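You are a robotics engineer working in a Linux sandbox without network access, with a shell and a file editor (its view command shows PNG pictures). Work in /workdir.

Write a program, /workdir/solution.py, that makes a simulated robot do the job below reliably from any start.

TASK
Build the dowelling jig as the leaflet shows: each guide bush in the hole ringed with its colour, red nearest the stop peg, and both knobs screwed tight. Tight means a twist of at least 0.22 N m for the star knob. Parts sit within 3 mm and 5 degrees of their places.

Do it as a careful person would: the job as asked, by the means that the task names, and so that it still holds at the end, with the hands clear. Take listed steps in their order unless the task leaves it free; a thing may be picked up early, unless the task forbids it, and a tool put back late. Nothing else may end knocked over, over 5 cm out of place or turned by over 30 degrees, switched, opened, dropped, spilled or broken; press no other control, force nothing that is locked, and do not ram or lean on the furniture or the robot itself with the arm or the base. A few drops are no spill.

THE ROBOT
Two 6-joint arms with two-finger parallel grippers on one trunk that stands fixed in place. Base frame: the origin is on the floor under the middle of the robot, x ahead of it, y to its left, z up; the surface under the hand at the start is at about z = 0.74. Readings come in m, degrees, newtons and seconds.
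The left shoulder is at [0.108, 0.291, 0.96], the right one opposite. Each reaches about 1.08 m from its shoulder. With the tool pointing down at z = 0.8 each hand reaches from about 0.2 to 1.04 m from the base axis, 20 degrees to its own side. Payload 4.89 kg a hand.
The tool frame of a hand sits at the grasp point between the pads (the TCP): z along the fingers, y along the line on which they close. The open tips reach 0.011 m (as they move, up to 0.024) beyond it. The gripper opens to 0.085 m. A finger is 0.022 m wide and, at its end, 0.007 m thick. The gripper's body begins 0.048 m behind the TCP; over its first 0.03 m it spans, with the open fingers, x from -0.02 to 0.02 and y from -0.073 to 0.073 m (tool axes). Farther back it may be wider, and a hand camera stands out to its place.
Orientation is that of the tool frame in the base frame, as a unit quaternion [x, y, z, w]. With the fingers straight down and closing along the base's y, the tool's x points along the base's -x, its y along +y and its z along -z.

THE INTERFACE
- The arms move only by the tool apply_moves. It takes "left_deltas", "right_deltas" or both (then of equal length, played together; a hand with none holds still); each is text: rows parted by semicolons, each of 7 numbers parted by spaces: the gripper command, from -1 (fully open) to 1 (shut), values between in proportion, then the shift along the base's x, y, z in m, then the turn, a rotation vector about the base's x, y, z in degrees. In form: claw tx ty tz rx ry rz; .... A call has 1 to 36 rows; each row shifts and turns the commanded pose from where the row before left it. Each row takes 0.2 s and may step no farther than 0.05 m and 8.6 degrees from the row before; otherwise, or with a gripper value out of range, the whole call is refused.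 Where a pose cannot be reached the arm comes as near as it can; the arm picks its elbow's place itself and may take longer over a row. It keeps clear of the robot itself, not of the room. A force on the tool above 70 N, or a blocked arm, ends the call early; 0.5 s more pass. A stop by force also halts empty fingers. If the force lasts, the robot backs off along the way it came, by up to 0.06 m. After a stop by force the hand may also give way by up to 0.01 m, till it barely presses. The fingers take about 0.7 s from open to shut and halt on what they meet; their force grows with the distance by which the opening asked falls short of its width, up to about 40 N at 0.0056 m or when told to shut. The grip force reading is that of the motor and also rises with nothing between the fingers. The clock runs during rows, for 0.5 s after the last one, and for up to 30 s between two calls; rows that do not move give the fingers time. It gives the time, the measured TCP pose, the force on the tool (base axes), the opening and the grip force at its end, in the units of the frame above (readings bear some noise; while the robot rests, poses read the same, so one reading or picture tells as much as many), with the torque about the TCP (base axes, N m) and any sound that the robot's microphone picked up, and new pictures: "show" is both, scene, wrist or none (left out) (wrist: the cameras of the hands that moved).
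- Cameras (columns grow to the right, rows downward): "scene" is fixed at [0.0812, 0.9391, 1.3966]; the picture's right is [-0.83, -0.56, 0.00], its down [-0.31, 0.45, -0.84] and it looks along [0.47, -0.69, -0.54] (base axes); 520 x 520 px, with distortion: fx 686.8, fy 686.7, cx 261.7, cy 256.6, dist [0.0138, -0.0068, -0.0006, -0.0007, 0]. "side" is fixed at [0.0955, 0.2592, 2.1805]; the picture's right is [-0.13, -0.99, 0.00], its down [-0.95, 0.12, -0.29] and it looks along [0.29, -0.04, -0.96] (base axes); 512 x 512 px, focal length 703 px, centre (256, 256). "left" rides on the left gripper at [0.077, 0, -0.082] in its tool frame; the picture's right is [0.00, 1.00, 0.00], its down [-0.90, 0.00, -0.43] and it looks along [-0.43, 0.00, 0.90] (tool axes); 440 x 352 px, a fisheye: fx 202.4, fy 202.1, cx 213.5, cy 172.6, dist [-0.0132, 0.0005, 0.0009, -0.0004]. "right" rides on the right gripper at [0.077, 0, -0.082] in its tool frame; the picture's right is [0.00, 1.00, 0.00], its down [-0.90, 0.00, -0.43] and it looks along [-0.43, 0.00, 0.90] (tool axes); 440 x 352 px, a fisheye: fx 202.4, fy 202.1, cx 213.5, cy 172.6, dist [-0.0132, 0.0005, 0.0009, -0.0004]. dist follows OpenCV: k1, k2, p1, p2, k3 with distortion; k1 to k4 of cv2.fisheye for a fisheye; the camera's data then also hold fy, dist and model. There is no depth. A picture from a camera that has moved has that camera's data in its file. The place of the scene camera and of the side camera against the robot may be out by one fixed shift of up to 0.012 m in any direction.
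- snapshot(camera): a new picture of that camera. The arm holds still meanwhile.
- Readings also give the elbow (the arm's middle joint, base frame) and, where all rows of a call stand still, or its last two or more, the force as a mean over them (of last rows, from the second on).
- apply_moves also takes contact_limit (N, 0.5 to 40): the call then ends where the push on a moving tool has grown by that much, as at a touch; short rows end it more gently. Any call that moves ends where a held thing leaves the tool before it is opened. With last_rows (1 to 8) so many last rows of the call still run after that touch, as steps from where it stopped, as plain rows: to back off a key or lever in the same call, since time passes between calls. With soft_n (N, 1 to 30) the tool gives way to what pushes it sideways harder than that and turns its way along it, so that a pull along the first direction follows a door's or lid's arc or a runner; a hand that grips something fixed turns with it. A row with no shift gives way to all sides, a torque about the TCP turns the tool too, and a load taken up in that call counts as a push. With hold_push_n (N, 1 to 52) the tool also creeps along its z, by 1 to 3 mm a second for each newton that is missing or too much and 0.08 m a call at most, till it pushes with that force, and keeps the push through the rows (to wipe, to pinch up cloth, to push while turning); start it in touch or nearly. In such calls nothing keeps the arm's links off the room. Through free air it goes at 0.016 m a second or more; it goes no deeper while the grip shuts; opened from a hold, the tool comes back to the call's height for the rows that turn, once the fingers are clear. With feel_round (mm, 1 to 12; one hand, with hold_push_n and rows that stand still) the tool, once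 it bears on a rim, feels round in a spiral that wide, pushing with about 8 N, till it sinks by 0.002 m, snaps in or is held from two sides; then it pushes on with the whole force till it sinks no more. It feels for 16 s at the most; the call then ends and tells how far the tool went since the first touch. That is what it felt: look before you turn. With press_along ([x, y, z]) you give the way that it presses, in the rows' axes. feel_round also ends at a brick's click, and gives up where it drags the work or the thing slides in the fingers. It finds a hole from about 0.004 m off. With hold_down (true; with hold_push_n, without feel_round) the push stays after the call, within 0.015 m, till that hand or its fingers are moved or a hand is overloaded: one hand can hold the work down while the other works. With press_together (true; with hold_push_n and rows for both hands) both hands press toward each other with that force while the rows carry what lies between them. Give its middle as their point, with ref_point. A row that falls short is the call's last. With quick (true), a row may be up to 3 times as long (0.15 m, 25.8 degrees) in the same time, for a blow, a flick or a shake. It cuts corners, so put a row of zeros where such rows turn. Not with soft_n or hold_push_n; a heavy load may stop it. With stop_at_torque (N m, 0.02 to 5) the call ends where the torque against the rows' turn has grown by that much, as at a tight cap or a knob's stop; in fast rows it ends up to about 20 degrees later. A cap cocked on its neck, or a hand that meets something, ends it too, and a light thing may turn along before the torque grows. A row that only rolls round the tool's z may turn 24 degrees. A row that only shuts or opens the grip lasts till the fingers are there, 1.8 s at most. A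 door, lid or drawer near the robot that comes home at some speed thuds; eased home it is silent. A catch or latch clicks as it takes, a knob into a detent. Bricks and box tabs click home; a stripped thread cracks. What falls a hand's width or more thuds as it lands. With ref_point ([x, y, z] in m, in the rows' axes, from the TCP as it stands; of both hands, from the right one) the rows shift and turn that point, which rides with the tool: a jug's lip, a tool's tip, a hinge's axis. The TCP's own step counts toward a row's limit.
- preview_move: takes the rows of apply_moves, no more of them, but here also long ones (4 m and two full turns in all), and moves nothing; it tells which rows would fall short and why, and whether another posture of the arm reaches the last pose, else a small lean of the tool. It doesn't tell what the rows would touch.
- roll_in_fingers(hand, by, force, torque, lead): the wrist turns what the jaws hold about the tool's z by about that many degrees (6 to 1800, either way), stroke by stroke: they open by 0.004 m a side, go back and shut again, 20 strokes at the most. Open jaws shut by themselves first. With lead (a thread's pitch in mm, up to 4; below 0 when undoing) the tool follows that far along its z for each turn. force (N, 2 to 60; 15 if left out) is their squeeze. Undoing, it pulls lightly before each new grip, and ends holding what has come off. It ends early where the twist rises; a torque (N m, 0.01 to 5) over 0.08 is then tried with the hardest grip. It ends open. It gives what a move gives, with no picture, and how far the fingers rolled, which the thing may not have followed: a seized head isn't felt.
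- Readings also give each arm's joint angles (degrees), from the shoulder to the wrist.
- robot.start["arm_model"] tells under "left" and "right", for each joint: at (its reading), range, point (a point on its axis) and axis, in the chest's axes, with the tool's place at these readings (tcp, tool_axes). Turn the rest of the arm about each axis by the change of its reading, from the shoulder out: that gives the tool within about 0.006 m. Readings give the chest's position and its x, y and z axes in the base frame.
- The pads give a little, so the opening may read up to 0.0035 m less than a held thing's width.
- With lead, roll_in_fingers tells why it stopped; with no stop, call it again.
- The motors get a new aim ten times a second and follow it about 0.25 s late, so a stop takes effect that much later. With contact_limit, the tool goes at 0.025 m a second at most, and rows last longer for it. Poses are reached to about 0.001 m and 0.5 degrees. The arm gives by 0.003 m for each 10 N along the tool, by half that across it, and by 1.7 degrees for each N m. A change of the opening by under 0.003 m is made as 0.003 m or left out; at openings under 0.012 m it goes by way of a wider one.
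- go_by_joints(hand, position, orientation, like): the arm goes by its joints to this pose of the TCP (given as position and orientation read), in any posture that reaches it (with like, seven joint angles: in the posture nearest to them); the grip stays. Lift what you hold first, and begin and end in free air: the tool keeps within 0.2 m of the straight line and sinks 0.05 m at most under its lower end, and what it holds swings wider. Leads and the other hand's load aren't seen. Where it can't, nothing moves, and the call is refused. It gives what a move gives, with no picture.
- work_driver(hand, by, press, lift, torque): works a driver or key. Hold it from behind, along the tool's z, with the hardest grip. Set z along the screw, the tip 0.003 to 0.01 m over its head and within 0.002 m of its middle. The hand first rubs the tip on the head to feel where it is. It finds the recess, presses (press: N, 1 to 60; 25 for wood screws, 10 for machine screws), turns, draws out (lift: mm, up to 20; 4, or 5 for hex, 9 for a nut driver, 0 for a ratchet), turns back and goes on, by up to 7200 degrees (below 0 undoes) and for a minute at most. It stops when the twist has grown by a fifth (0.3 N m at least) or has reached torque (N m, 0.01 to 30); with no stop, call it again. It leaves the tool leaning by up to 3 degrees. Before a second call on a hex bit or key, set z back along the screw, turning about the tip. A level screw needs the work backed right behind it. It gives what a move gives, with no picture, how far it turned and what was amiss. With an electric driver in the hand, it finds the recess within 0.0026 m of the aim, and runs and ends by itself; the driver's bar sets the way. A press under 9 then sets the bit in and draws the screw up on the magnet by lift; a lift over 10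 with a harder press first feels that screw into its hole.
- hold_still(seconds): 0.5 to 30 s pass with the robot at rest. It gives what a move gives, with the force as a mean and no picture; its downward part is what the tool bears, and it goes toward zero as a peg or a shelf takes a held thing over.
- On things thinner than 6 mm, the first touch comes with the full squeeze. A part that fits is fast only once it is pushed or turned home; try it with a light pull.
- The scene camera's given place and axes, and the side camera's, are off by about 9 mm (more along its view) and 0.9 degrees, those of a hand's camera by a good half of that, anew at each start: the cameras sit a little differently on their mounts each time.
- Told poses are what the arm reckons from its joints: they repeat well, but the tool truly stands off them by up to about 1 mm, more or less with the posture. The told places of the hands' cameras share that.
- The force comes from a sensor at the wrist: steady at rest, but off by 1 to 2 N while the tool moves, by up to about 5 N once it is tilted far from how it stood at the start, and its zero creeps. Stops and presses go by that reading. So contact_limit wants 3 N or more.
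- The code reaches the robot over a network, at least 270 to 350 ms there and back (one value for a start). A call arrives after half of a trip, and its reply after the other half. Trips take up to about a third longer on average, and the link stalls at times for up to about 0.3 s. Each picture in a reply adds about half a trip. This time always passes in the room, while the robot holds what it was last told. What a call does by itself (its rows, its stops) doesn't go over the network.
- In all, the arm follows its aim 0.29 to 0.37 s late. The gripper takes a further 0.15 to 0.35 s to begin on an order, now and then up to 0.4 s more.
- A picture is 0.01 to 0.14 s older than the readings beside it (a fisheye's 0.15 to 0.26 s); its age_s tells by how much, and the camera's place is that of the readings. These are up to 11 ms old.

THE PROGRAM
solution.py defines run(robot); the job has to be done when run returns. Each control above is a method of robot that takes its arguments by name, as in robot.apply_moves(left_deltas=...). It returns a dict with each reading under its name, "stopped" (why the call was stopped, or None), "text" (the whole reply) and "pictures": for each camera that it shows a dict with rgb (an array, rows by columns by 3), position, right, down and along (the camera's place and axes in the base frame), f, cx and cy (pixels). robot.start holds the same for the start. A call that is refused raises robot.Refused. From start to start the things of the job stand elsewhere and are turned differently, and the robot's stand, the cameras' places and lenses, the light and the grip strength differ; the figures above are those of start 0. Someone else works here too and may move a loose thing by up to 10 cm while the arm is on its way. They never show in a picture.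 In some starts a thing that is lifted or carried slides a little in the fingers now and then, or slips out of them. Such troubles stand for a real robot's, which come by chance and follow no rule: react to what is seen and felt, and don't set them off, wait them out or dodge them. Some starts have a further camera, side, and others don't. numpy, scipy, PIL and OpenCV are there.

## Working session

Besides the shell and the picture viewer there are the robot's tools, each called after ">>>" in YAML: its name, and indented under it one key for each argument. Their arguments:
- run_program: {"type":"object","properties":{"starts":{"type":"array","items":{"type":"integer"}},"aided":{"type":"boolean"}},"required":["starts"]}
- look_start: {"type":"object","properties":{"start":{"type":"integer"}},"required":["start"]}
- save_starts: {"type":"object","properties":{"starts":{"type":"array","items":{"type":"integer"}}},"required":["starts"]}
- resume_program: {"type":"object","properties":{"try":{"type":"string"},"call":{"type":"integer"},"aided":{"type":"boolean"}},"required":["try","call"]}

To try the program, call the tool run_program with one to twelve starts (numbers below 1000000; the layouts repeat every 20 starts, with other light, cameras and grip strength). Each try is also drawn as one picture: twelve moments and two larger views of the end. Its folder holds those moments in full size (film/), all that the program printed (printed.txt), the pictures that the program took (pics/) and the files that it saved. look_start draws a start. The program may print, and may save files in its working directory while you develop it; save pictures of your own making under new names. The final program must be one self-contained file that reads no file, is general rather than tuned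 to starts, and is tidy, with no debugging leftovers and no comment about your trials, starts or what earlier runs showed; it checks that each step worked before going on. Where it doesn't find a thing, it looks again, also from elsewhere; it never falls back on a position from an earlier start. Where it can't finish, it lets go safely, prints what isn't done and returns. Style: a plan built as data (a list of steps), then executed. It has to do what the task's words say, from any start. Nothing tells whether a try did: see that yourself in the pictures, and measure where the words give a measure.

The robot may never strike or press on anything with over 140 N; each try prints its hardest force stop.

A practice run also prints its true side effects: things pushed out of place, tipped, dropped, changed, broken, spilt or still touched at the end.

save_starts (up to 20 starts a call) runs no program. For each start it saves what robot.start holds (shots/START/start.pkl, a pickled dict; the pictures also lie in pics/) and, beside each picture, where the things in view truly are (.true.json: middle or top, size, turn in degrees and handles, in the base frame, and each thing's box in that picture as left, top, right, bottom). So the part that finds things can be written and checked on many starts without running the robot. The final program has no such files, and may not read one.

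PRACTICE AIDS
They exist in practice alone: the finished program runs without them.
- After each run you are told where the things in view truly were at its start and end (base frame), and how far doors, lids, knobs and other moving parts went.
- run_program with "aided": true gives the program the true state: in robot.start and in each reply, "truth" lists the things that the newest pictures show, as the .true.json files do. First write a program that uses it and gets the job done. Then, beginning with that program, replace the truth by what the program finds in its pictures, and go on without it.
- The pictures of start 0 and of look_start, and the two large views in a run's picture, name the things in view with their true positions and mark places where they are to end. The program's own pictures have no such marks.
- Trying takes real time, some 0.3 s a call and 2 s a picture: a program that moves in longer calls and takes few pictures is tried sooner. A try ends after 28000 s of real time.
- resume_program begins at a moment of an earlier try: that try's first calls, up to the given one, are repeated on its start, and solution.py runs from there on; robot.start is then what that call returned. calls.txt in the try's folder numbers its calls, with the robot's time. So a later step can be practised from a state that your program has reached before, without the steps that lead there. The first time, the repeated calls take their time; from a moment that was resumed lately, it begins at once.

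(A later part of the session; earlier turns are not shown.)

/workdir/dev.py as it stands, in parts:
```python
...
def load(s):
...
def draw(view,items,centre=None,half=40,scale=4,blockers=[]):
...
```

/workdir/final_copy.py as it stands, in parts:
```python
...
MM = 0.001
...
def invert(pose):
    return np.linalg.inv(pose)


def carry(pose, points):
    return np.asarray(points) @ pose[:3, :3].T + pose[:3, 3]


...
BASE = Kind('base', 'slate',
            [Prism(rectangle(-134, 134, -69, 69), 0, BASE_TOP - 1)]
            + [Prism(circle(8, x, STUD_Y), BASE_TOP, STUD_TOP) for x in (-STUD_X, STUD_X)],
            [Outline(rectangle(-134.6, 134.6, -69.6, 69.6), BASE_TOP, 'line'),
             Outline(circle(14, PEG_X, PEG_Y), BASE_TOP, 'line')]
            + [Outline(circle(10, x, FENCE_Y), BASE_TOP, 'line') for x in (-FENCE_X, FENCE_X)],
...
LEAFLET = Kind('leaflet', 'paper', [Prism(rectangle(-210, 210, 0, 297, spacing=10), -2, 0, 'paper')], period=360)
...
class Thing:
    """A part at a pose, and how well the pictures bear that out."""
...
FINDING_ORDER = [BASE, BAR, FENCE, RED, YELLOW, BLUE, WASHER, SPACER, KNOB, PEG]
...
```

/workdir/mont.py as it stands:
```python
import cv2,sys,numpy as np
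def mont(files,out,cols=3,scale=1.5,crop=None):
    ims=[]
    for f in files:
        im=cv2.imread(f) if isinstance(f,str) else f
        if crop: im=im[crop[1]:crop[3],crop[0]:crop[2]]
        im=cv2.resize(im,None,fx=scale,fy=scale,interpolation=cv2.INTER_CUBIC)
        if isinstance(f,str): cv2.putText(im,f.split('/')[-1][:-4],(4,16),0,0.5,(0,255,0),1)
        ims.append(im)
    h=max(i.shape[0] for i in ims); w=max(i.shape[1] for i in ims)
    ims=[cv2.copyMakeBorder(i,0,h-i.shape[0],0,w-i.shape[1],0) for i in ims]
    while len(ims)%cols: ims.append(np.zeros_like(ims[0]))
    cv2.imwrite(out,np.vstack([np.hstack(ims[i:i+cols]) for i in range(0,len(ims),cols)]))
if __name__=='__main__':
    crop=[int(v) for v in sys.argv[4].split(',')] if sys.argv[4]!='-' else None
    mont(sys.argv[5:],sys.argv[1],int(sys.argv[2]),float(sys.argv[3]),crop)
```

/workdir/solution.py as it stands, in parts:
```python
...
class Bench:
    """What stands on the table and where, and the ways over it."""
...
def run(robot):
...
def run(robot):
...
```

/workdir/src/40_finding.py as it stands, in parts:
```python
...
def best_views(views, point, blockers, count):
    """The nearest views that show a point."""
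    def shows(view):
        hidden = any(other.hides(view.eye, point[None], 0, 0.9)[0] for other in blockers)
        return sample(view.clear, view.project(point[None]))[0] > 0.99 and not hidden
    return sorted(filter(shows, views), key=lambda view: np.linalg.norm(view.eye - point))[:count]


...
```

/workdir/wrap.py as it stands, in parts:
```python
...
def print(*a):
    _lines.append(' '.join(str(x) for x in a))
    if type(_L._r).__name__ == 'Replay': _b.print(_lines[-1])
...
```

```bash
cd /workdir; grep -n "Trouble\|DROP\|hold cost\|seen\|dragged\|  at \|grip\|^[A-Z ]* [0-9]" runs/037_start227/out.txt | tail -90 | cut -c1-200; ls runs/037_start227 | head
```

```text
28:  hold cost 0.00 left 6 [ 0.    0.   43.06] 30
29:  seen 0.80 [0.05 0.19] 0
30:  seen 0.80 [0.06 0.06] 0
31:  at [-0.13 -0.29  0.36] None
32:  grip 0.0199 43.5
42:FENCE 55 274.6
43:  hold cost 0.13 left -128 [25.   -0.   43.97] 32
44:  seen 0.89 [0.24 0.21] 0
45:  seen 0.95 [0.44 0.17] 0
46:  at [ 0.02  0.44 -0.14] None
47:  grip 0.0221 44.3
57:FIRST SPACER 70 318.9
58:  hold cost 0.01 right 38 [ 0.   0.  45.6] 40
59:  seen 0.85 [-0.23 -0.41] 0
60:  seen 0.81 [0.54 0.68] 0
61:  at [ 0.04 -0.04 -0.  ] None
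62:  grip 0.03 43.4
70:SECOND SPACER 84 363.4
71:  hold cost 0.28 right 6 [ 0.   0.  45.6] 40
72:  seen 0.65 [-0.49 -0.19] 0
73:  seen 0.61 [0.47 0.41] 0
74:  at [ 0.09 -0.04 -1.  ] None
75:  grip 0.03 43.6
76:Trouble: the spacer was let fall at [659.85 144.55 909.35].
80:  hold cost 61.52 left -74 [ 0. 11. 17.] 46
81:  seen 0.74 [-0.35  0.45] 90
82:  seen 0.61 [ 0.  -0.1] 90
83:  at [  0.5   0.4 -19.4] stopped in row 6 (left hand): the force on the tool changed by as much
84:  dragged [ 0. 20.] [-0.58 20.   -0.5 ] [-0.6, 0.3, 2.8]
85:Trouble: the spacer could not be gripped.
89:  hold cost 51.12 left -74 [ 3.23 13.17 17.  ] 46
90:  seen 0.52 [-0.04 -0.34] 90
91:  seen 0.55 [0.74 0.43] 90
92:  at [ -0.64   0.26 -20.98] stopped in row 5 (left hand): the force on the tool changed by as much
93:  dragged [ 0. 20.] [-0.22 20.41 -0.9 ] [-0.6, 0.0, 3.4]
94:Trouble: the spacer could not be gripped.
98:  hold cost 55.30 left 104 [ 0. 11. 17.] 41
99:  seen 0.57 [0.44 0.24] 90
100:  seen 0.61 [-0.33  0.3 ] 90
101:  at [ -0.84  -0.44 -20.2 ] stopped in row 6 (left hand): the force on the tool changed by as much
102:  dragged [ 0. 20.] [-0.37 20.49 -0.6 ] [-1.0, -0.4, 4.0]
103:Trouble: the spacer could not be gripped.
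107:  hold cost 49.76 left -75 [-13.23  13.17  17.  ] 41
108:  seen 0.54 [-0.04 -0.03] 90
109:  seen 0.54 [ 0.75 -0.36] 90
110:  at [  0.72  -0.47 -22.01] stopped in row 4 (left hand): the force on the tool changed by as much
111:  dragged [ 0. 20.] [ 0.12 20.2  -1.2 ] [-0.3, 0.6, 3.6]
112:Trouble: the spacer could not be gripped.
116:  hold cost 55.57 left 105 [ 0. 11. 17.] 41
117:  seen 0.56 [ 0.22 -0.34] 90
118:  seen 0.54 [0.22 0.47] 90
119:  at [  0.59  -0.25 -20.4 ] stopped in row 5 (left hand): the force on the tool changed by as much
120:  dragged [ 0. 20.] [ 0.34 20.81 -0.3 ] [-1.3, -0.2, 3.5]
121:Trouble: the spacer could not be gripped.
125:  hold cost 84.90 left -76 [ 5. 11. 17.] 41
126:  seen 0.78 [-0.81 -0.08] 90
127:  seen 0.79 [1.29 0.53] 90
128:  at [ -0.37  -0.57 -20.  ] stopped in row 5 (left hand): the force on the tool changed by as much
129:  dragged [ -0. -20.] [  0.75 -20.71  -1.3 ] [2.2, 0.4, 3.3]
130:Trouble: the spacer could not be gripped.
134:  hold cost 64.66 left 104 [-13.23  13.17  17.  ] 41
135:  seen 0.71 [0.36 0.61] 90
136:  seen 0.60 [-0.37 -0.15] 90
137:  at [ -0.2   -0.47 -21.61] stopped in row 4 (left hand): the force on the tool changed by as much
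138:  dragged [ 0. 20.] [ 0.1  20.39 -0.9 ] [-0.8, -1.1, 5.7]
139:Trouble: the spacer could not be gripped.
143:  hold cost 79.16 left -76 [ 0. 11. 17.] 41
144:  seen 0.77 [-0.24 -0.05] 90
145:  seen 0.74 [0.22 0.4 ] 90
146:  at [  0.17  -0.73 -20.3 ] stopped in row 6 (left hand): the force on the tool changed by as much
147:  dragged [ 0. 20.] [-0.39 20.54 -1.2 ] [-0.9, -0.9, 3.4]
148:Trouble: the spacer could not be gripped.
152:  hold cost 80.85 left -78 [-13.23  13.17  17.  ] 41
153:  seen 0.66 [-0.76  0.02] 90
154:  seen 0.67 [0.68 0.12] 90
155:  at [ -0.14  -0.52 -21.48] stopped in row 4 (left hand): the force on the tool changed by as much
156:  dragged [ -0. -20.] [  0.89 -19.57  -0.8 ] [2.0, 1.3, 4.6]
157:Trouble: the spacer could not be gripped.
161:  hold cost 75.43 left 104 [-13.23  13.17  17.  ] 41
162:  seen 0.61 [ 0.51 -0.05] 90
163:  seen 0.55 [-0.38  0.37] 90
164:  at [  0.42  -0.15 -21.7 ] stopped in row 4 (left hand): the force on the tool changed by as much
165:  dragged [ -0. -20.] [  1.25 -19.78  -1.1 ] [0.8, 0.3, 4.6]
166:Trouble: the spacer could not be gripped.
170:  hold cost 75.75 left 105 [-5. 11. 17.] 41
171:  seen 0.69 [ 0.5  -0.12] 90
172:  seen 0.58 [-0.12  0.09] 90
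173:  at [ -0.27  -0.14 -20.2 ] stopped in row 5 (left hand): the force on the tool changed by as much
174:  dragged [ -0. -20.] [  1.1  -20.95  -1.5 ] [1.8, 0.0, 3.9]
175:Trouble: the spacer could not be gripped.
calls.txt
film
film.png
log.pkl
out.txt
pics
printed.txt
solution.py
```

View /workdir/runs/037_start227/film.png

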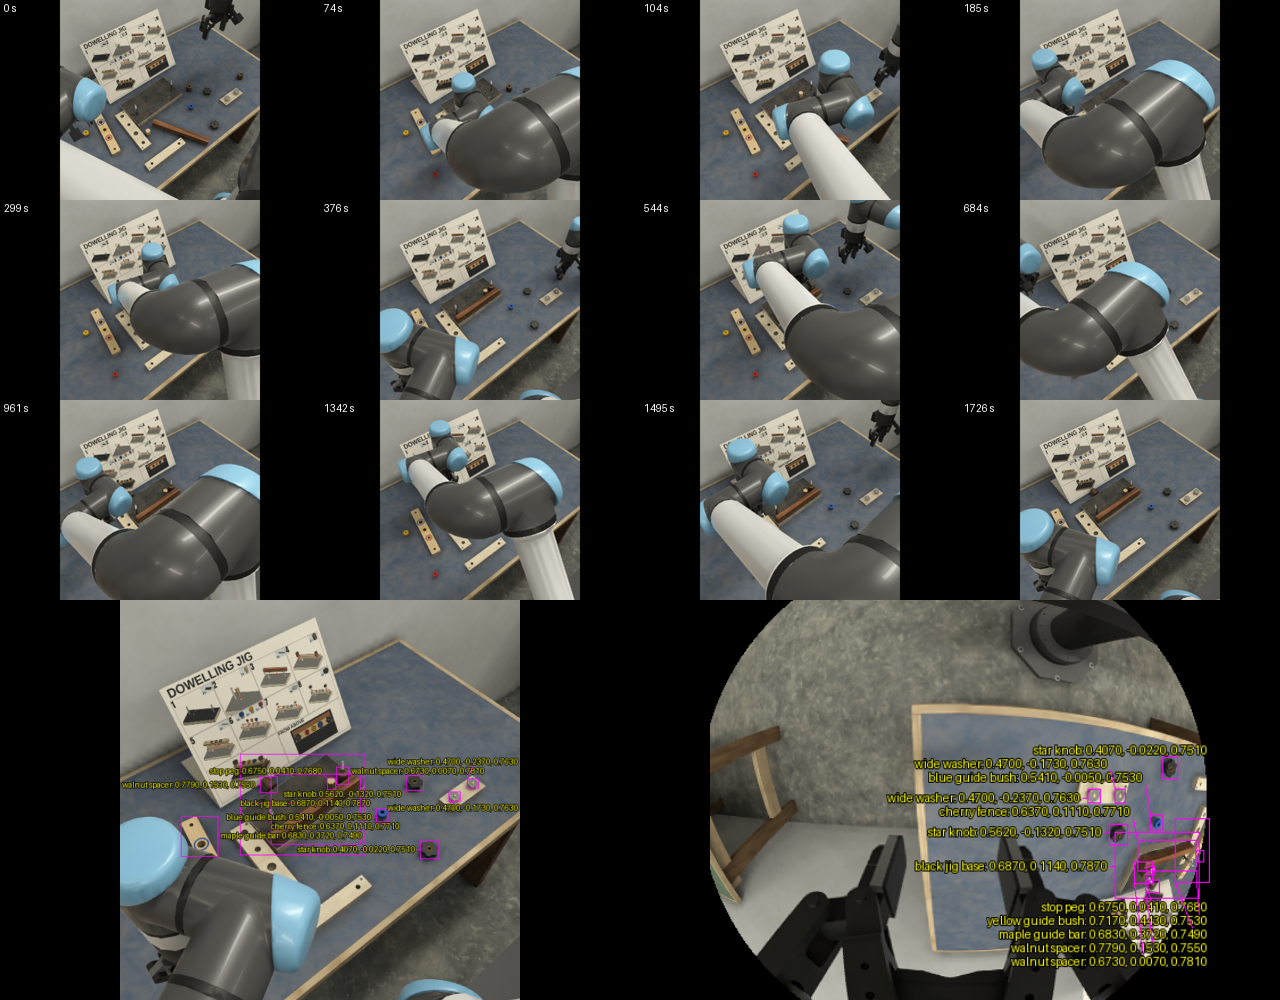

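```bash
cd /workdir; sed -n 76,100p runs/037_start227/out.txt | cut -c1-260; grep -n "leaflet" runs/037_start227/out.txt | head -3; grep -n -A8 "let fall" runs/037_start237/out.txt | tail -30 | cut -c1-260; grep -n "leaflet" runs/037_start237/out.txt | head -3; cat t7.py
```

```text
Trouble: the spacer was let fall at [659.85 144.55 909.35].
spacer [(0.64, array([775.77, 149.97, 755.  ]), 90), (0.32, array([638.42, 376.89, 774.75]), 0)]
  again [(0.64, array([775.83, 149.94, 755.  ]), 90), (0.3, array([638.23, 377.14, 774.75]), 0), (0.13, array([876.1 , 635.21, 756.75]), 0)]
FOUND spacer 0.64 [775.83 149.94 755.  ] 90 true [(array([776., 151., 755.]), 90, 94.0), (array([673.,   7., 781.]), 0, -92.0)]
  hold cost 61.52 left -74 [ 0. 11. 17.] 46
  seen 0.74 [-0.35  0.45] 90
  seen 0.61 [ 0.  -0.1] 90
  at [  0.5   0.4 -19.4] stopped in row 6 (left hand): the force on the tool changed by as much
  dragged [ 0. 20.] [-0.58 20.   -0.5 ] [-0.6, 0.3, 2.8]
Trouble: the spacer could not be gripped.
spacer [(0.67, array([775.19, 163.98, 755.  ]), 90), (0.31, array([639.38, 374.78, 774.75]), 0)]
  again [(0.67, array([775.32, 163.9 , 755.  ]), 90), (0.29, array([637.87, 377.1 , 774.75]), 0), (0.14, array([656.81,  56.57, 780.7 ]), 0)]
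FOUND spacer 0.67 [775.32 163.9  755.  ] 90 true [(array([776., 165., 755.]), 90, 94.0), (array([673.,   7., 781.]), 0, -92.0)]
  hold cost 51.12 left -74 [ 3.23 13.17 17.  ] 46
  seen 0.52 [-0.04 -0.34] 90
  seen 0.55 [0.74 0.43] 90
  at [ -0.64   0.26 -20.98] stopped in row 5 (left hand): the force on the tool changed by as much
  dragged [ 0. 20.] [-0.22 20.41 -0.9 ] [-0.6, 0.0, 3.4]
Trouble: the spacer could not be gripped.
spacer [(0.72, array([774.84, 170.9 , 755.  ]), 90), (0.33, array([638.27, 376.94, 774.75]), 0)]
  again [(0.72, array([774.85, 170.98, 755.  ]), 90), (0.31, array([638.4 , 374.32, 774.75]), 0), (0.14, array([657.26,  33.17, 780.7 ]), 0)]
FOUND spacer 0.72 [774.85 170.98 755.  ] 90 true [(array([776., 172., 755.]), 90, 94.0), (array([673.,   7., 781.]), 0, -92.0)]
  hold cost 55.30 left 104 [ 0. 11. 17.] 41
  seen 0.57 [0.44 0.24] 90
  seen 0.61 [-0.33  0.3 ] 90
1:  leaflets [0.66 0.28 0.66 0.27 0.13 0.39]
3:leaflet 0.757233231660279 [0.81 0.07 0.74] [ 0.36  0.64  0.36 -0.52  0.93 -0.52  0.93  0.64]
--
81:Trouble: the spacer was let fall at [632.58   2.59 910.84].
82-spacer [(0.64, array([744.4 ,  82.94, 755.  ]), 90), (0.35, array([597.35, 352.15, 774.75]), 0)]
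83-  again [(0.78, array([744.59,  82.91, 755.  ]), 90), (0.27, array([597.22, 351.74, 774.75]), 0), (0.13, array([554.76, 348.93, 774.75]), 0)]
84-FOUND spacer 0.78 [744.59  82.91 755.  ] 90 true [(array([ 676., -133.,  781.]), 0, -149.0), (array([745.,  83., 755.]), 90, -133.0)]
85-  hold cost 0.60 left -25 [ 0.  12.1  1. ] 40
86-  seen 0.78 [ 0.46 -0.36] 90
87-  seen 0.70 [0.   0.64] 90
88-  at [-0.2   0.39  0.3 ] None
89-  grip 0.0289 36.5
--
136:Trouble: the red bush was let fall at [606.15  55.43 919.49].
137-red bush [(0.76, array([605.5 ,  55.16, 835.95]), 0)]
138-  again [(0.8, array([605.5 ,  55.21, 835.95]), 0)]
139-FOUND red bush 0.8 [605.5   55.21 835.95] 0 true [(array([606.,  55., 829.]), 0, -82.0)]
140-  hold cost 0.09 right 10 [ 0.    0.   40.11] 29
141-  seen 0.84 [-0.03  0.9 ] 0
142-  seen 0.87 [0.22 0.65] 0
143-  at [0.03 0.09 0.95] None
144-  grip 0.0187 36.9
--
173:Trouble: the blue bush was let fall at [652.24  15.28 920.6 ].
174-blue bush []
175-blue bush []
176-blue bush []
177-NOT FOUND [(array([800.,  62., 753.]), 180, 151.0)]
178-Trouble: no blue bush is to be seen.
179-blue bush []
180-blue bush []
181-blue bush []
1:  leaflets [0.56 0.24 0.56 0.22 0.08 0.2 ]
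3:leaflet 0.7912145462410042 [ 0.8  -0.03  0.74] [ 0.36 -0.62  0.92 -0.62  0.92  0.54  0.36  0.54]
from dev import *
d=sys.argv[1]; a,b=int(sys.argv[2]),int(sys.argv[3])
L=readlog(d); ims=[]
for i,(n,k,r) in enumerate(L):
    if a<=i<=b:
        for h,p in r['pictures'].items():
            im=p['rgb'][...,::-1].copy()
            cv2.putText(im,f'{i} {h} z={r[h+"_position"][2]:.3f}',(60,20),0,0.6,(0,255,255),2)
            ims.append(im)
n=4
while len(ims)%n: ims.append(ims[0]*0)
cv2.imwrite('v/m.png',np.vstack([np.hstack(ims[i:i+n]) for i in range(0,len(ims),n)]))
print(len(ims))
```

```bash
cd /workdir; cat fake.py dev.py wrap.py; cat t45.py; ls -t t*.py | head -5; cat t49.py
```

```text
# dry run: kinematic robot, pictures from a recorded survey, to catch coding slips
from dev import *
import solution
class Replay:
    Refused=Exception
    def __init__(s,d):
        s.L=readlog(d); s.start=s.L[0][2]; s.i=0
    def __getattr__(s,n):
        def f(**kw):
            if n=='apply_moves' and 'show' not in kw and 'show' in s.L[s.i+1][1]: return s.L[s.i][2]
            s.i+=1
            if s.i>=len(s.L) or s.L[s.i][0]!=n: raise SystemExit(f'log ends at {s.i} {n} {kw}')
            return s.L[s.i][2]
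        return f
if __name__=='__main__': solution.run(Replay(sys.argv[1]))
import glob,pickle,os,sys,types,numpy as np,cv2,time
from mont import mont
src=''.join(open(f).read() for f in sorted(glob.glob('/workdir/src/[0-9]*.py')))
open('/workdir/v/sol.py','w').write(src)
sys.path.insert(0,'/workdir/v')
from sol import *
import sol
np.set_printoptions(precision=2,suppress=True,linewidth=170)
CAMR=Rotation.from_euler('xyz',[-25.52,0,90],degrees=True).as_matrix()
TAB=[None]
def mkview(r,h,mount):
    tool=make_pose(r[h+'_position'],Rotation.from_quat(r[h+'_orientation']).as_matrix())
    v=View(r['pictures'][h],tool,r[h+'_grip_width'],mount,TAB[0]); v.tag=r.get('tag'); v.hand=h; return v
def load(s):
    l=pickle.load(open(glob.glob(f'/workdir/runs/00[78]_start{s}')[0]+'/log.pkl','rb'))
    f=f'/workdir/v/cal2_{s}.pkl'
    if os.path.exists(f): M=pickle.load(open(f,'rb'))
    else:
        M={}
        for h in('left','right'):
            t=time.time()
            M[h],q=calibrate([mkview(r,h,np.zeros(6)) for r in l if r.get('tag') in('cal','survey')])
            old=pickle.load(open(f'/workdir/v/cal{s}.pkl','rb'))[h]
            print(s,h,(M[h]-old)/np.repeat((MM,DEG),3),round(q,2),round(time.time()-t,1))
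        pickle.dump(M,open(f,'wb'))
    T=[]
    for r in l:
        for t in r.get('truth',[]):
            if not any(o['name']==t['name'] and np.linalg.norm(np.array(o['centre'])-t['centre'])<0.01 for o in T): T.append(t)
    return [mkview(r,h,M[h]) for r in l[1:] for h in('left','right') if h in r['pictures']],T
KIND={'black jig base':BASE,'stop peg':PEG,'cherry fence':FENCE,'red guide bush':RED,'yellow guide bush':YELLOW,'blue guide bush':BLUE,'maple guide bar':BAR,'walnut spacer':SPACER,'wide washer':WASHER,'star knob':KNOB}
def true_pose(t): return flat_pose(*t['centre'][:2],t['foot_top_z'][0],t['yaw'])
def draw(view,items,centre=None,half=40,scale=4,blockers=[]):
    im=view.rgb[...,::-1].astype(np.uint8)
    c=view.project(np.array(centre)) if centre is not None else np.array([220,176])
    hx,hy=(half,half) if centre is not None else (220,176)
    A=np.array([[scale,0,(hx-c[0])*scale],[0,scale,(hy-c[1])*scale]],float)
    out=cv2.warpAffine(im,A,(int(2*hx*scale),int(2*hy*scale)),flags=cv2.INTER_CUBIC)
    for kind,pose in items:
        for name,P,S in visible_edges(kind,pose,view,blockers):
            for p in view.project(P)@A[:,:2].T+A[:,2]:
                cv2.circle(out,(int(round(p[0]*16)),int(round(p[1]*16))),14,(0,255,0),-1,cv2.LINE_AA,4)
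    return out
def readlog(d):
    L=pickle.load(open(glob.glob(f'/workdir/runs/{d}')[0]+'/log.pkl','rb'))
    for _,_,r in L:
        for p in r['pictures'].values(): p['rgb']=cv2.imdecode(p['rgb'],1)
    return L
def truth_of(layout):
    return load(20+layout%20)[1]
def load2(d):
    TAB[0]=None; L=readlog(d); P=[r for n,k,r in L[1:] if len(r['pictures'])==2][:9]
    f=f"/workdir/v/cal3_{d.replace('*','')}.pkl"
    if os.path.exists(f): M=pickle.load(open(f,'rb'))
    else:
        M={h:calibrate([mkview(r,h,np.zeros(6)) for r in P[1:]])[0] for h in('left','right')}; pickle.dump(M,open(f,'wb'))
    V=[mkview(r,h,M[h]) for r in P for h in('left','right')]
    TAB[0]=table_top(V)
    for v in V: v.refer_to(TAB[0])
    return V,L[0][2].get('truth') and all_truth(L[:10]) or truth_of(int(d.split('start')[1])),M,L
def all_truth(L):
    T=[]
    for _,_,r in L:
        for t in r.get('truth',[]):
            if not any(o['name']==t['name'] and np.linalg.norm(np.array(o['centre'])-t['centre'])<0.01 for o in T): T.append(t)
    return T


# ---- dev wrapper
import pickle as _pickle, traceback as _tb
np.set_printoptions(precision=2, suppress=True, linewidth=170)
class _Logged:
    def __init__(s, robot):
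        s._r, s.start, s.Refused, s.log = robot, robot.start, robot.Refused, [('start', {}, s._slim(robot.start))]
        s.truth = robot.start.get('truth')
    def _slim(s, r):
        r = dict(r)
        r['pictures'] = {k: dict(p, rgb=cv2.imencode('.png', p['rgb'])[1]) for k, p in (r.get('pictures') or {}).items() if k in ('left', 'right')}
        return r
    def __getattr__(s, name):
        def f(**kw):
            r = getattr(s._r, name)(**kw)
            s.log.append((name, kw, s._slim(r)))
            return r
        return f
import builtins as _b
_lines = []
def print(*a):
    _lines.append(' '.join(str(x) for x in a))
    if type(_L._r).__name__ == 'Replay': _b.print(_lines[-1])
_run = run
def run(robot):
    global _L
    _L = _Logged(robot)
    try: _run(_L)
    except Exception: print(_tb.format_exc())
    finally:
        if type(robot).__name__ == 'Replay': return
        open('out.txt', 'w').write('\n'.join(_lines) + '\n'); _b.print(' | '.join([l for l in _lines[:-1] if l.startswith(('Trouble','Stopped','The hands'))]+[_lines[-1][-300:]]))
        _pickle.dump(_L.log, open('log.pkl', 'wb'))
from dev import *
ims=[]
for d,P in (('033_start208',(0.573,-0.003,0.758)),('033_start219',(0.619,-0.051,0.758)),('033_start207',(0.72,0.115,0.78))):
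    L=readlog(d); P=np.array(P); n=0
    for i,(_,k,r) in enumerate(L):
        t=[t for t in r.get('truth',[]) if 'bar' in t['name'] and t['tilt']>170]
        for h in r['pictures']:
            if t and n<2:
                v=mkview(r,h,np.zeros(6))
                if np.linalg.norm(v.eye-P)<0.24:
                    n+=1; print(d,i,h); ims.append(draw(v,[],P,120,2))
cv2.imwrite('v/m.png',np.vstack([np.hstack(ims[0::2]),np.hstack(ims[1::2])]))
t49.py
t46.py
t48.py
t47.py
t45.py
from dev import *
BAR.tilts=BAR.tilts
ims=[]
for d,P in (('034_start208',flat_pose(0.5535,-0.030,0.759,0)),('034_start219',flat_pose(0.602,-0.044,0.759,89))):
    V,T,M,L=load2(d); VV=[]
    for _,k,r in L[80:]:
        b=[t for t in r.get('truth',[]) if 'bar' in t['name']]
        if r['pictures'] and b and np.linalg.norm(np.array(b[0]['centre'])-P[:3,3])<0.003: VV+=[mkview(r,h,M[h]) for h in r['pictures']]
    VV=VV[:22]
    vs=best_views(VV,P[:3,3],[],4)
    f=identify(BAR,at_height(P,0.74),VV,[]); print(d,f.match,f.middle,lean_of(f.pose))
    ims.append(np.hstack([draw(v,[],P[:3,3],90,2) for v in vs]))
cv2.imwrite('v/m.png',np.vstack(ims))
```

```bash
cd /workdir; cat src/20_views.py src/30_fitting.py
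```

```text
# ---------------------------------------------------------------- pictures

def sample(image, pixels):
    flat = np.asarray(pixels, np.float32).reshape(-1, 2)
    padded = np.resize(flat, (-(-len(flat) // 256) * 256, 2)).reshape(-1, 256, 2)
    values = cv2.remap(image, padded, None, cv2.INTER_LINEAR, borderMode=cv2.BORDER_CONSTANT)
    return values.reshape(-1, *image.shape[2:])[:len(flat)].reshape(pixels.shape[:-1] + image.shape[2:])


def blur(image, sigma):
    return cv2.GaussianBlur(image, (0, 0), sigma)


def disc(radius):
    return cv2.getStructuringElement(cv2.MORPH_ELLIPSE, (2 * radius + 1,) * 2)


def wood(warm, green):
    return ramp(warm, 0.2, 0.36) * ramp(green, -0.2, -0.12) * ramp(green, 0.26, 0.17)


# How much a colour looks like each paint, from its log ratios against the table's colour:
# warm is red over blue, green is green over the other two, light is the brightness.
PAINTS = {
    'table': lambda warm, green, light: ramp(warm, 0.2, 0.08) * ramp(warm, -0.4, -0.3) * ramp(light, -0.7, -0.5),
    'any': lambda *features: 1 - PAINTS['table'](*features),
    'red': lambda warm, green, light: ramp(green, -0.08, -0.2) * ramp(warm, 0.25, 0.5),
    'yellow': lambda warm, green, light: ramp(green, 0.13, 0.25) * ramp(warm, 0.3, 0.6),
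    'blue': lambda warm, green, light: ramp(warm, -0.17, -0.36),
    'wood': lambda warm, green, light: wood(warm - 0.08 + 0.2 * np.maximum(light, 0), green),
    'pale': lambda warm, green, light: wood(warm + 0.2 * np.maximum(light, 0), green) * ramp(light + 7 * green, 0, 0.3),
    'brown': lambda warm, green, light: wood(warm - 0.08, green) * ramp(light + 7 * green, 0.45, 0.15),
    'steel': lambda warm, green, light: ramp(warm + 2 * green, 0.55, 0.15) * ramp(warm, -0.15, 0),
    'black': lambda warm, green, light: ramp(light, -0.1, -0.45) * ramp(warm, -0.02, 0.08) * ramp(warm, 0.45, 0.3),
    'dark': lambda warm, green, light: ramp(light, -0.3, -0.6) * ramp(warm, -0.2, -0.08) * ramp(warm, 0.45, 0.3),
    'brass': lambda warm, green, light: ramp(warm, 0.3, 0.6) * ramp(green, 0.04, 0.12),
    'slate': lambda warm, green, light: (ramp(warm - 0.3 * light, 0.02, 0.16) * ramp(light, 0.35, 0.15)
                                         * ramp(warm, 0.45, 0.33)),
    'paper': lambda warm, green, light: ramp(light, 0.15, 0.35) * ramp(warm, 0.05, 0.15),
}


def colour_features(logs):
    return logs[..., 0] - logs[..., 2], logs[..., 1] - (logs[..., 0] + logs[..., 2]) / 2, logs.mean(-1)


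class Picture:
    """Log colours against the table's (logs), and what is worked out from them."""

    def __init__(self):
        self.cache = {}

    def remember(self, name, make):
        if name not in self.cache:
            self.cache[name] = np.ascontiguousarray(make(), np.float32)
        return self.cache[name]

    def signal(self, name):
        """A picture that is high inside a paint or bore, or on a thin pale line."""
        def make():
            warm, green, light = colour_features(self.logs)
            if name == 'bore':
                return ramp(blur(light, 5) - light, -0.3, 0.5)
            if name == 'line':
                return ramp(light - cv2.morphologyEx(light, cv2.MORPH_OPEN, np.ones((5, 5))), 0.04, 0.3)
            return PAINTS[name](warm, green, light)
        return self.remember(name, make)

    def border_match(self, name, inner, middle, outer):
        """How well the pixels on and beside a supposed edge show that edge, from 0 to 1."""
        image = self.signal(name)
        if name == 'line':
            return sample(image, middle)
        inside = sample(image, inner)
        paint_ends = np.clip(inside - sample(image, outer), 0, 1)
        if name not in ('steel', 'pale', 'wood', 'black'):
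            return paint_ends
        warm, green, light = colour_features(sample(self.logs, inner) - sample(self.logs, outer))
        if name == 'black':
            return np.maximum(paint_ends, sample(self.signal('dark'), inner) * ramp(light, -0.08, -0.3))
        contrast = ramp(np.abs(warm + 2 * green) + 0.4 * np.abs(light), 0.05, 0.2)
        if name == 'steel':
            return ramp(inside, 0.1, 0.4) * contrast
        return np.maximum(paint_ends, 0.8 * inside * contrast)


class View(Picture):
    """A picture of a hand's fisheye camera, with its pose and the tool's, and the table and base if they are known."""

    def __init__(self, picture, tool, opening, mount, table, base=None):
        self.rgb = picture['rgb'].astype(np.float32)
        self.focal = np.array([picture['f'], picture.get('fy', picture['f'])])
        self.centre = np.array([picture['cx'], picture['cy']])
        self.lens = np.r_[picture['dist'][:4][::-1], 1]
        axes = np.array([picture['right'], picture['down'], picture['along']]).T
        self.told = make_pose(picture['position'], Rotation.from_matrix(axes).as_matrix())
        self.tool, self.opening, self.base, self.held = tool, opening, base, []
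        self.remount(mount)
        self.refer_to(table)

    def refer_to(self, table):
        self.table, self.cache = table, {}

    def remount(self, mount):
        """Corrects the told pose of the camera by a shift and a rotation vector in its own axes."""
        camera = self.told @ make_pose(mount[:3], Rotation.from_rotvec(mount[3:]).as_matrix())
        self.eye, self.axes = camera[:3, 3], camera[:3, :3]

    def project(self, points):
        local = (points - self.eye) @ self.axes
        radius = np.hypot(local[..., 0], local[..., 1]) + 1e-12
        angle = np.arctan2(radius, local[..., 2])
        scale = angle * np.polyval(self.lens, angle ** 2) / radius
        return local[..., :2] * scale[..., None] * self.focal + self.centre

    def pixel_size(self, points):
        return np.linalg.norm(points - self.eye, axis=-1) / self.focal[0]

    def in_frame(self, pixels):
        height, width = self.rgb.shape[:2]
        inside = (pixels[..., 1] > 4) & (pixels[..., 1] < height - 5)
        return inside & (np.linalg.norm(pixels - self.centre, axis=-1) < 0.47 * width)

    def behind_hand(self, points, margin):
        local = invert(self.tool)
        eye, rays = carry(local, self.eye), carry(local, points) - carry(local, self.eye)
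        hidden = np.zeros(len(points), bool)
        for low, high in hand_boxes(self.opening)[:-2]:
            with np.errstate(divide='ignore', invalid='ignore'):
                near, far = (low - margin - eye) / rays, (high + margin - eye) / rays
            hidden |= np.minimum(near, far).max(1).clip(0) < np.maximum(near, far).min(1).clip(None, 1)
        return hidden

    def pixels_where(self, test):
        """The pixels whose sight lines pass a test."""
        height, width = self.rgb.shape[:2]
        pixels = np.stack(np.meshgrid(np.arange(1.5, width, 4), np.arange(1.5, height, 4)), -1)
        flat = (pixels - self.centre) / self.focal
        angle = np.linalg.norm(flat, axis=-1, keepdims=True)
        rays = np.concatenate([unit(flat) * np.sin(angle), np.cos(angle)], -1) @ self.axes.T
        passed = self.in_frame(pixels) & test(rays.reshape(-1, 3)).reshape(rays.shape[:2])
        return cv2.resize(passed.astype(np.float32), (width, height)) > 0.99

    @property
    def clear(self):
        """1 where the picture shows the room, 0 where it shows the hand or nothing."""
        def make():
            return self.pixels_where(lambda rays: ~self.behind_hand(self.eye + rays, 6 * MM))
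        return self.remember('clear', make)

    @property
    def logs(self):
        """Log colours against the table's, which is the bluest large area in view."""
        def meets_table(rays):
            crossing = Prism(self.table, TABLE / MM - 1, TABLE / MM).crossed(self.eye, self.eye + rays, 0)
            return crossing & ~self.base.hides(self.eye, self.eye + rays, 0, 1) if self.base else crossing

        def make():
            logs, area = np.log(blur(self.rgb, 0.6) + 4), self.clear > 0
            if self.table is not None:
                over_table = area & self.pixels_where(meets_table)
                area = over_table if over_table.mean() > 0.03 else area
            seen = logs[area][::7]
            warm = colour_features(seen)[0]
            table = seen[(warm > np.percentile(warm, 4)) & (warm < np.percentile(warm, 12) + 0.22)]
            return logs - np.median(table, axis=0)
        return self.remember('logs', make)

    def edge_offsets(self, name, points, steps, reach):
        """How many pixels along steps each point's edge truly lies, and how clear that edge is."""
        offsets = np.arange(-reach - 2, reach + 2.01, 0.5)
        pixels = self.project(points[:, None] + offsets[:, None] * steps[:, None])
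        colours = sample(self.rgb, pixels)
        if name == 'line':
            light = colours.mean(-1)
            sharpness = light[:, 3:-3] - (light[:, :-6] + light[:, 6:]) / 2
        else:
            sharpness = np.linalg.norm(colours[:, 4:-2] - colours[:, 2:-4], axis=-1)
        match = self.border_match(name, pixels[:, :-6], pixels[:, 3:-3], pixels[:, 6:])
        offsets, rows = offsets[3:-3], np.arange(len(points))
        merit = np.sqrt(sharpness.clip(0)) * (match + 0.1) * np.exp(-0.5 * (offsets / reach) ** 2)
        best = merit[:, 1:-1].argmax(1) + 1
        for _ in range(2):
            uphill = np.stack([sharpness[rows, best + k] for k in (-1, 0, 1)]).argmax(0) - 1
            best = (best + uphill).clip(1, len(offsets) - 2)
        before, peak, after = (sharpness[rows, best + k] for k in (-1, 0, 1))
        fine = np.clip((after - before) / (2 * np.maximum(2 * peak - before - after, 1e-3)), -1, 1)
        return offsets[best] + 0.5 * fine, (match[rows, best] + 0.1) * ramp(peak, 2, 12)


def ground_grid(bounds, step, z):
    x0, x1, y0, y1 = bounds
    xs, ys = np.meshgrid(np.arange(x0, x1, step), np.arange(y0, y1, step), indexing='ij')
    return np.stack([xs, ys, np.full_like(xs, z)], -1)


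def table_pattern(view, grid, step):
    """The table's mottle as seen from above, and where it shows."""
    warm, _, light = colour_features(view.logs)
    bare = view.clear * (np.abs(warm) < 0.3) * (np.abs(light) < 0.5)
    pixels = view.project(grid)
    steep = np.linalg.norm(grid[..., :2] - view.eye[:2], axis=-1) < 1.3 * (view.eye[2] - TABLE)
    mask = ((sample(cv2.erode(bare, np.ones((7, 7))), pixels) > 0.99) & steep).astype(np.float32)
    pattern = sample(blur(warm, step / (3 * MM)), pixels) * mask
    fine, coarse = (blur(pattern, sigma) / (blur(mask, sigma) + 1e-4) for sigma in (1, 5))
    return fine - coarse, cv2.erode(mask, np.ones((5, 5)))


def calibrate(views):
    """The correction of a camera's mount that lines up the table's pattern in all views, and the misfit left."""
    eyes = np.array([view.eye[:2] for view in views])
    (x0, y0), (x1, y1) = eyes.min(0) - (0.15, 0.2), eyes.max(0) + (0.25, 0.2)
    mount = np.zeros(6)
    for step in np.repeat((6 * MM, 3 * MM, 1.5 * MM), (6, 4, 3)):
        for view in views:
            view.remount(mount)
        grid = ground_grid((x0, x1, y0, y1), step, TABLE)
        patterns, masks = map(np.array, zip(*(table_pattern(view, grid, step) for view in views)))
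        shared = masks.sum(0) >= 2
        slopes = np.stack(np.gradient(patterns, step, axis=(1, 2)), -1)[:, shared]
        patterns, masks = patterns[:, shared], masks[:, shared]
        mean = (patterns * masks).sum(0) / masks.sum(0)
        slope = (slopes * masks[..., None]).sum(0) / masks.sum(0)[:, None]
        effects = []
        for view in views:
            rays = grid[shared] - view.eye
            normals = np.c_[slope, -(slope * rays[:, :2]).sum(1) / rays[:, 2]]
            effects.append(np.c_[normals @ view.axes, np.cross(rays, normals) @ view.axes])
        spread = 1.48 * np.median(np.abs(patterns - mean)[masks > 0])
        weights = masks / (1 + ((patterns - mean) / (2 * spread)) ** 2)
        shares = weights / weights.sum(0)
        effects = (effects - (effects * shares[..., None]).sum(0)).reshape(-1, 6)
        misfits = (patterns - (patterns * shares).sum(0)).ravel()
        weighted = effects.T * weights.ravel()
        mount += np.linalg.solve(weighted @ effects, weighted @ misfits)
    return mount, spread / mean.std()


# ---------------------------------------------------------------- fitting shapes to pictures

@dataclass(eq=False)
class Thing:
    """A part at a pose, and how well the pictures bear that out."""
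    kind: Kind
    pose: np.ndarray
    match: float = 0.0

    @property
    def middle(self):
        return carry(self.pose, self.kind.middle)

    @property
    def foot(self):
        return np.r_[self.middle[:2], self.cloud()[:, 2].min()]

    @property
    def top(self):
        return self.cloud()[:, 2].max()

    def contains(self, points, margin):
        """Whether any of the points lies in it, or within the margin."""
        local = carry(invert(self.pose), points)
        return any((local @ solid.normals.T < solid.offsets + margin).all(-1).any() for solid in self.kind.solids)

    def hides(self, eye, points, margin, share):
        """Whether it stands, give or take the margin, in the first share of the way from the eye to each point."""
        local = invert(self.pose)
        eye, points = carry(local, eye), carry(local, points)
        return np.any([solid.crossed(eye, points, margin, share) for solid in self.kind.solids], axis=0)

    def clashes(self, others):
        return any(other.contains(self.middle, min(4 * MM, self.kind.deck / 3)) for other in others)

    def cloud(self):
        return carry(self.pose, np.concatenate([solid.cloud() for solid in self.kind.solids]))


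def own_edges(kind, pose, view, blockers):
    """For each outline of a part: the points that a view shows, and one pixel's step outward at each."""
    eye = carry(invert(pose), view.eye)
    outlines = [outline for outline in kind.solids + kind.marks if outline.signal]
    found = []
    for index, outline in enumerate(outlines):
        points, tangents, outward = outline.seen_from(eye)
        keep = np.ones(len(points), bool)
        for solid in kind.solids:
            if solid is not outline and outline in kind.solids:
                keep &= ~solid.crossed(eye, points, 0.5 * MM, np.inf if solid.signal == outline.signal else 0.99)
            elif solid.z > outline.z + MM > MM:
                keep &= ~solid.crossed(eye, points, 1.5 * MM)
        normals = unit(np.cross(points - eye, tangents))
        normals *= np.sign((normals * outward).sum(1))[:, None]
        found.append((np.full(keep.sum(), index), points[keep], normals[keep]))
    owners, points, normals = (np.concatenate(column) for column in zip(*found))
    points, normals = carry(pose, points), normals @ pose[:3, :3].T
    keep = view.in_frame(view.project(points)) & ~view.behind_hand(points, 1.5 * MM)
    for other in blockers:
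        keep &= ~other.hides(view.eye, points, MM, 0.97)
    steps = normals * view.pixel_size(points)[:, None]
    return [(outlines[index], points[keep & (owners == index)], steps[keep & (owners == index)])
            for index in np.unique(owners[keep])]


def visible_edges(kind, pose, view, blockers):
    members = [Thing(kind, pose)] + [Thing(part.kind, pose @ part.pose) for part in kind.parts]
    others = members + blockers + view.held
    return [edge for member in members
            for edge in own_edges(member.kind, member.pose, view, [other for other in others if other is not member])]


def edge_match(kind, pose, views, blockers, shifts=np.zeros((1, 3)), width=1.5, facing=(X, Y, Z)):
    """How well the views show the part's edges that face these ways, at this pose moved by each of the shifts."""
    total, count = np.zeros(len(shifts)), 0
    for view in views:
        for outline, points, steps in visible_edges(kind, pose, view, blockers):
            pixels = view.project(points)
            across = view.project(points + width * steps) - pixels
            rates = np.stack([view.project(points + MM * axis) - pixels for axis in (X, Y, Z)]) / MM
            moved = pixels + np.tensordot(shifts, rates, 1)
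            weights = min(1, 60 / len(outline.points)) * np.linalg.norm(np.inner(unit(steps), facing), axis=1)
            total += view.border_match(outline.signal, moved - across, moved, moved + across) @ weights
            count += weights.sum()
    return total / max(count, 20 * len(views), 1)


def slide_search(kind, poses, views, blockers, radius):
    """Each pose slid, within the radius, to where it matches best; the best first."""
    step = max(0.8 * MM, radius / 14)
    line = np.arange(-radius, radius + step / 2, step)
    shifts = np.stack(np.meshgrid(line, line, 0), -1).reshape(-1, 3)
    fits = []
    for pose in poses:
        matches = edge_match(kind, pose, views, blockers, shifts, width=2.0)
        fits.append(Thing(kind, shift(*shifts[matches.argmax()]) @ pose, float(matches.max())))
    return sorted(fits, key=lambda fit: -fit.match)


def refine(kind, start, views, blockers, freedom, axes=np.eye(3), reaches=(4, 3, 2, 1.5, 1.5)):
    """Pulls a pose onto the edges. freedom: how far (mm, degrees) it is expected to shift along and turn about axes."""
    stiffness = np.diag(1 / (np.asarray(freedom) * np.repeat((MM, DEG), 3)) ** 2)
    pose, moved = start, np.zeros(6)
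    for reach in reaches:
        pivot = carry(pose, kind.middle)
        found = []
        for view in views:
            for outline, points, steps in visible_edges(kind, pose, view, blockers):
                rates = steps / (steps ** 2).sum(1, keepdims=True)
                found.append((np.c_[rates @ axes, np.cross(points - pivot, rates) @ axes],
                              *view.edge_offsets(outline.signal, points, steps, reach)))
        if not found:
            return Thing(kind, pose)
        effects, offsets, clarity = (np.concatenate(column) for column in zip(*found))
        change = np.zeros(6)
        for scale in (0.6 * reach, 0.4 * reach, 0.3 * reach, 0.3 * reach):
            weighted = effects.T * clarity / (1 + ((offsets - effects @ change) / scale) ** 2) ** 2
            change = np.linalg.solve(weighted @ effects + stiffness, weighted @ offsets - stiffness @ moved)
        moved += change
        spin = make_pose(axes=Rotation.from_rotvec(axes @ change[3:]).as_matrix())
        pose = shift(*(pivot + axes @ change[:3])) @ spin @ shift(*-pivot) @ pose
    return Thing(kind, pose, float(edge_match(kind, pose, views, blockers)[0]))
```

```bash
cd /workdir; cat > t50.py <<'EOF'
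# replay a chaos run up to the first failing find, and pickle the state
import sys,pickle,glob,cv2,numpy as np,importlib.util
d,kindname,nth=sys.argv[1],sys.argv[2],int(sys.argv[3])
spec=importlib.util.spec_from_file_location('sol',f'/workdir/runs/{d}/solution.py'); S=importlib.util.module_from_spec(spec); sys.modules['sol']=S; spec.loader.exec_module(S)
def readlog(d):
    L=pickle.load(open(f'/workdir/runs/{d}/log.pkl','rb'))
    for _,_,r in L:
        for p in r['pictures'].values(): p['rgb']=cv2.imdecode(p['rgb'],1)
    return L
class Replay:
    Refused=Exception
    def __init__(s,d):
        s.L=readlog(d); s.start=s.L[0][2]; s.i=0
    def __getattr__(s,n):
        def f(**kw):
            s.i+=1
            if s.i>=len(s.L) or s.L[s.i][0]!=n: raise SystemExit(f'log ends at {s.i} {n} {kw}')
            return s.L[s.i][2]
        return f
R=Replay(d); seen=[0]
_find=S.Bench.find
def find(self,kind,count,views,anywhere=False,share=1.0):
    if anywhere and kind.name==kindname:
        seen[0]+=1
        if seen[0]==nth:
            for v in views: v.cache={}; v.base=None
            def T(t): return (t.kind.name,t.pose,t.kind if t.kind.name=='rack' else None)
            pickle.dump(dict(i=R.i,table=self.rig.table,leaflet=self.leaflet.pose,base=self.base.pose,racks=self.racks,loose=[T(t) for t in self.loose],fitted=[T(t) for t in self.fitted],views=views),open(f'/workdir/v/state_{d}.pkl','wb'))
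            raise SystemExit(f'saved at {R.i}')
    return _find(self,kind,count,views,anywhere,share)
S.Bench.find=find
S.run(R)
EOF
(time python3 t50.py 037_start237 'blue bush' 1 | tail -3) 2>&1 & (time python3 t50.py 037_start222 'washer' 1 | tail -3) 2>&1; wait; sed -n 180,215p runs/037_start222/out.txt | cut -c1-330
```

```text
  at [-0.04  0.16  0.58] None
  grip 0.0248 26.9
Trouble: the washer was let fall at [ 459.08 -148.96  923.6 ].

real	4m48.543s
user	4m47.480s
sys	0m1.231s
  at [-0.35  0.01  0.23] None
  grip 0.0245 36.6
Trouble: the blue bush was let fall at [652.24  15.28 920.6 ].

real	5m3.028s
user	5m4.957s
sys	0m1.112s
Trouble: the washer was let fall at [ 459.08 -148.96  923.6 ].
washer [(0.38, array([ 547.88, -111.19,  765.52]), 0), (0.37, array([335.73, 109.71, 759.5 ]), 0), (0.32, array([ 266.76, -562.14,  741.5 ]), 0), (0.32, array([ 551.14, -133.31,  765.52]), 0)]
  again [(0.4, array([335.41, 109.9 , 759.5 ]), 0), (0.31, array([608.73, 209.84, 759.5 ]), 0), (0.31, array([341.32,  93.89, 759.5 ]), 0)]
washer [(0.4, array([335.41, 109.9 , 759.5 ]), 0), (0.31, array([608.73, 209.84, 759.5 ]), 0), (0.31, array([341.32,  93.89, 759.5 ]), 0)]
  again [(0.32, array([341.18,  93.16, 759.5 ]), 0), (0.31, array([421.54, 244.69, 741.5 ]), 0)]
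washer [(0.33, array([329.13, 263.89, 759.5 ]), 0), (0.32, array([421.56, 244.58, 741.5 ]), 0), (0.32, array([341.18,  93.16, 759.5 ]), 0)]
  again [(0.34, array([341.33,  93.11, 759.5 ]), 0), (0.33, array([340.75,  92.02, 763.5 ]), 0)]
FOUND washer 0.34 [341.33  93.11 759.5 ] 0 true [(array([ 459., -156.,  792.]), 0, -123.0), (array([ 370., -287.,  763.]), 0, -90.0)]
  hold cost 0.00 right -1 [ 0.    0.   18.78] 36
  seen 0.67 [0.85 0.62] 0
  seen 0.79 [-0.43 -0.16] 0
  at [-0.68 -0.19  0.19] None
  grip 0.0259 27.3
  load 0.52 [-0.01  0.21  0.14] [-0.    0.01  0.  ] 0.0259
  jig 0.57 [ 0.01 -0.05] -0.01 [0.58]
  load 0.58 [ 0.04  0.2  -0.31] [-0.   -0.03  0.  ] 0.0259
  jig 0.58 [-0.01  0.23] 0.1 [0.61]
  lowered [ 0.26 -0.17  6.97] [ 0.09 -0.04  0.18] [-0.4, -0.6, -1.2] 0.02 0.0259 []
  jig 0.61 [ 0.24 -0.32] -0.07 [0.57]
  placed 0.75 [ 0.69 -0.15  1.28] 1.5
SECOND WASHER 308 1331.2
  hold cost 0.05 right 1 [ 0.    0.   22.28] 36
  seen 0.34 [-0.41 -1.09] 0
  seen 0.25 [-0.86 -1.39] 0
  at [-0.17 -0.19 -0.62] stopped in row 4 (right hand): the force on the tool changed by as muc
  grip 0.0 21.9
Trouble: the washer could not be gripped.
washer [(0.39, array([328.48, 263.85, 759.5 ]), 0), (0.38, array([328.23, 262.19, 763.5 ]), 0), (0.33, array([418.55, 237.04, 763.5 ]), 0), (0.33, array([609.  , 209.92, 759.5 ]), 0)]
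  again [(0.34, array([341.24,  94.28, 759.5 ]), 0), (0.32, array([608.48, 210.25, 759.5 ]), 0), (0.3, array([ 551.35, -134.81,  765.57]), 0)]
washer [(0.34, array([341.24,  94.28, 759.5 ]), 0), (0.32, array([608.48, 210.25, 759.5 ]), 0), (0.3, array([ 551.35, -134.81,  765.57]), 0)]
  again [(0.31, array([341.09,  94.07, 759.5 ]), 0), (0.29, array([265.68, 582.56, 741.5 ]), 0)]
washer [(0.31, array([341.09,  94.07, 759.5 ]), 0), (0.29, array([265.68, 582.56, 741.5 ]), 0), (0.28, array([340.39,  94.86, 763.5 ]), 0)]
  again [(0.33, array([341.06,  92.59, 759.5 ]), 0), (0.31, array([340.71,  91.48, 763.5 ]), 0)]
FOUND washer 0.33 [341.06  92.59 759.5 ] 0 true [(array([ 459., -156.,  792.]), 0, -123.0), (array([ 527., -116.,  818.]), 0, -72.0)]
  hold cost 0.05 right -44 [ 0.    0.   22.28] 36
  seen 0.36 [-0.79  1.69] 0
```

```bash
cd /workdir; ls -la v/state_*; cat > t51.py <<'EOF'
from dev import *
def state(d):
    s=pickle.load(open(f'/workdir/v/state_{d}.pkl','rb'))
    K={k.name:k for k in FINDING_ORDER}
    class R: table=s['table']
    b=Bench(R); b.leaflet=Thing(LEAFLET,s['leaflet']); b.base=Thing(BASE,s['base']); b.racks=s['racks']
    b.loose=[Thing(K[n],p) for n,p,_ in s['loose']]; b.fitted=[Thing(K[n],p) for n,p,_ in s['fitted']]
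    for v in s['views']: v.base=b.base; v.cache={}
    return b,s['views']
if __name__=='__main__':
    ims=[]
    for d,P in (('037_start237',(0.8,0.062,0.753)),('037_start222',(0.459,-0.156,0.792))):
        b,V=state(d); P=np.array(P)
        vs=best_views(V,P,[],5)
        print(d,len(V),carry(invert(b.leaflet.pose),P)/MM,carry(invert(b.base.pose),P)/MM)
        ims.append(np.hstack([draw(v,[],P,50,3) for v in vs]))
    cv2.imwrite('v/m.png',np.vstack(ims))
EOF
python3 t51.py
```

```text
-rw-r--r-- 1 agent agent 33491373 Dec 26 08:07 v/state_037_start222.pkl
-rw-r--r-- 1 agent agent 33493027 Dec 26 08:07 v/state_037_start237.pkl
037_start237 18 [-94.9    4.84  18.29] [  48.29 -154.25   13.03]
037_start222 18 [155.95 -53.68 217.2 ] [-35.12  56.99  51.81]Traceback (most recent call last):
  File "/workdir/t51.py", line 17, in <module>
    cv2.imwrite('v/m.png',np.vstack(ims))
                          ~~~~~~~~~^^^^^
    return _nx.concatenate(arrs, 0, dtype=dtype, casting=casting)
           ~~~~~~~~~~~~~~~^^^^^^^^^^^^^^^^^^^^^^^^^^^^^^^^^^^^^^^
ValueError: all the input array dimensions except for the concatenation axis must match exactly, but along dimension 1, the array at index 0 has size 1200 and the array at index 1 has size 1500
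```

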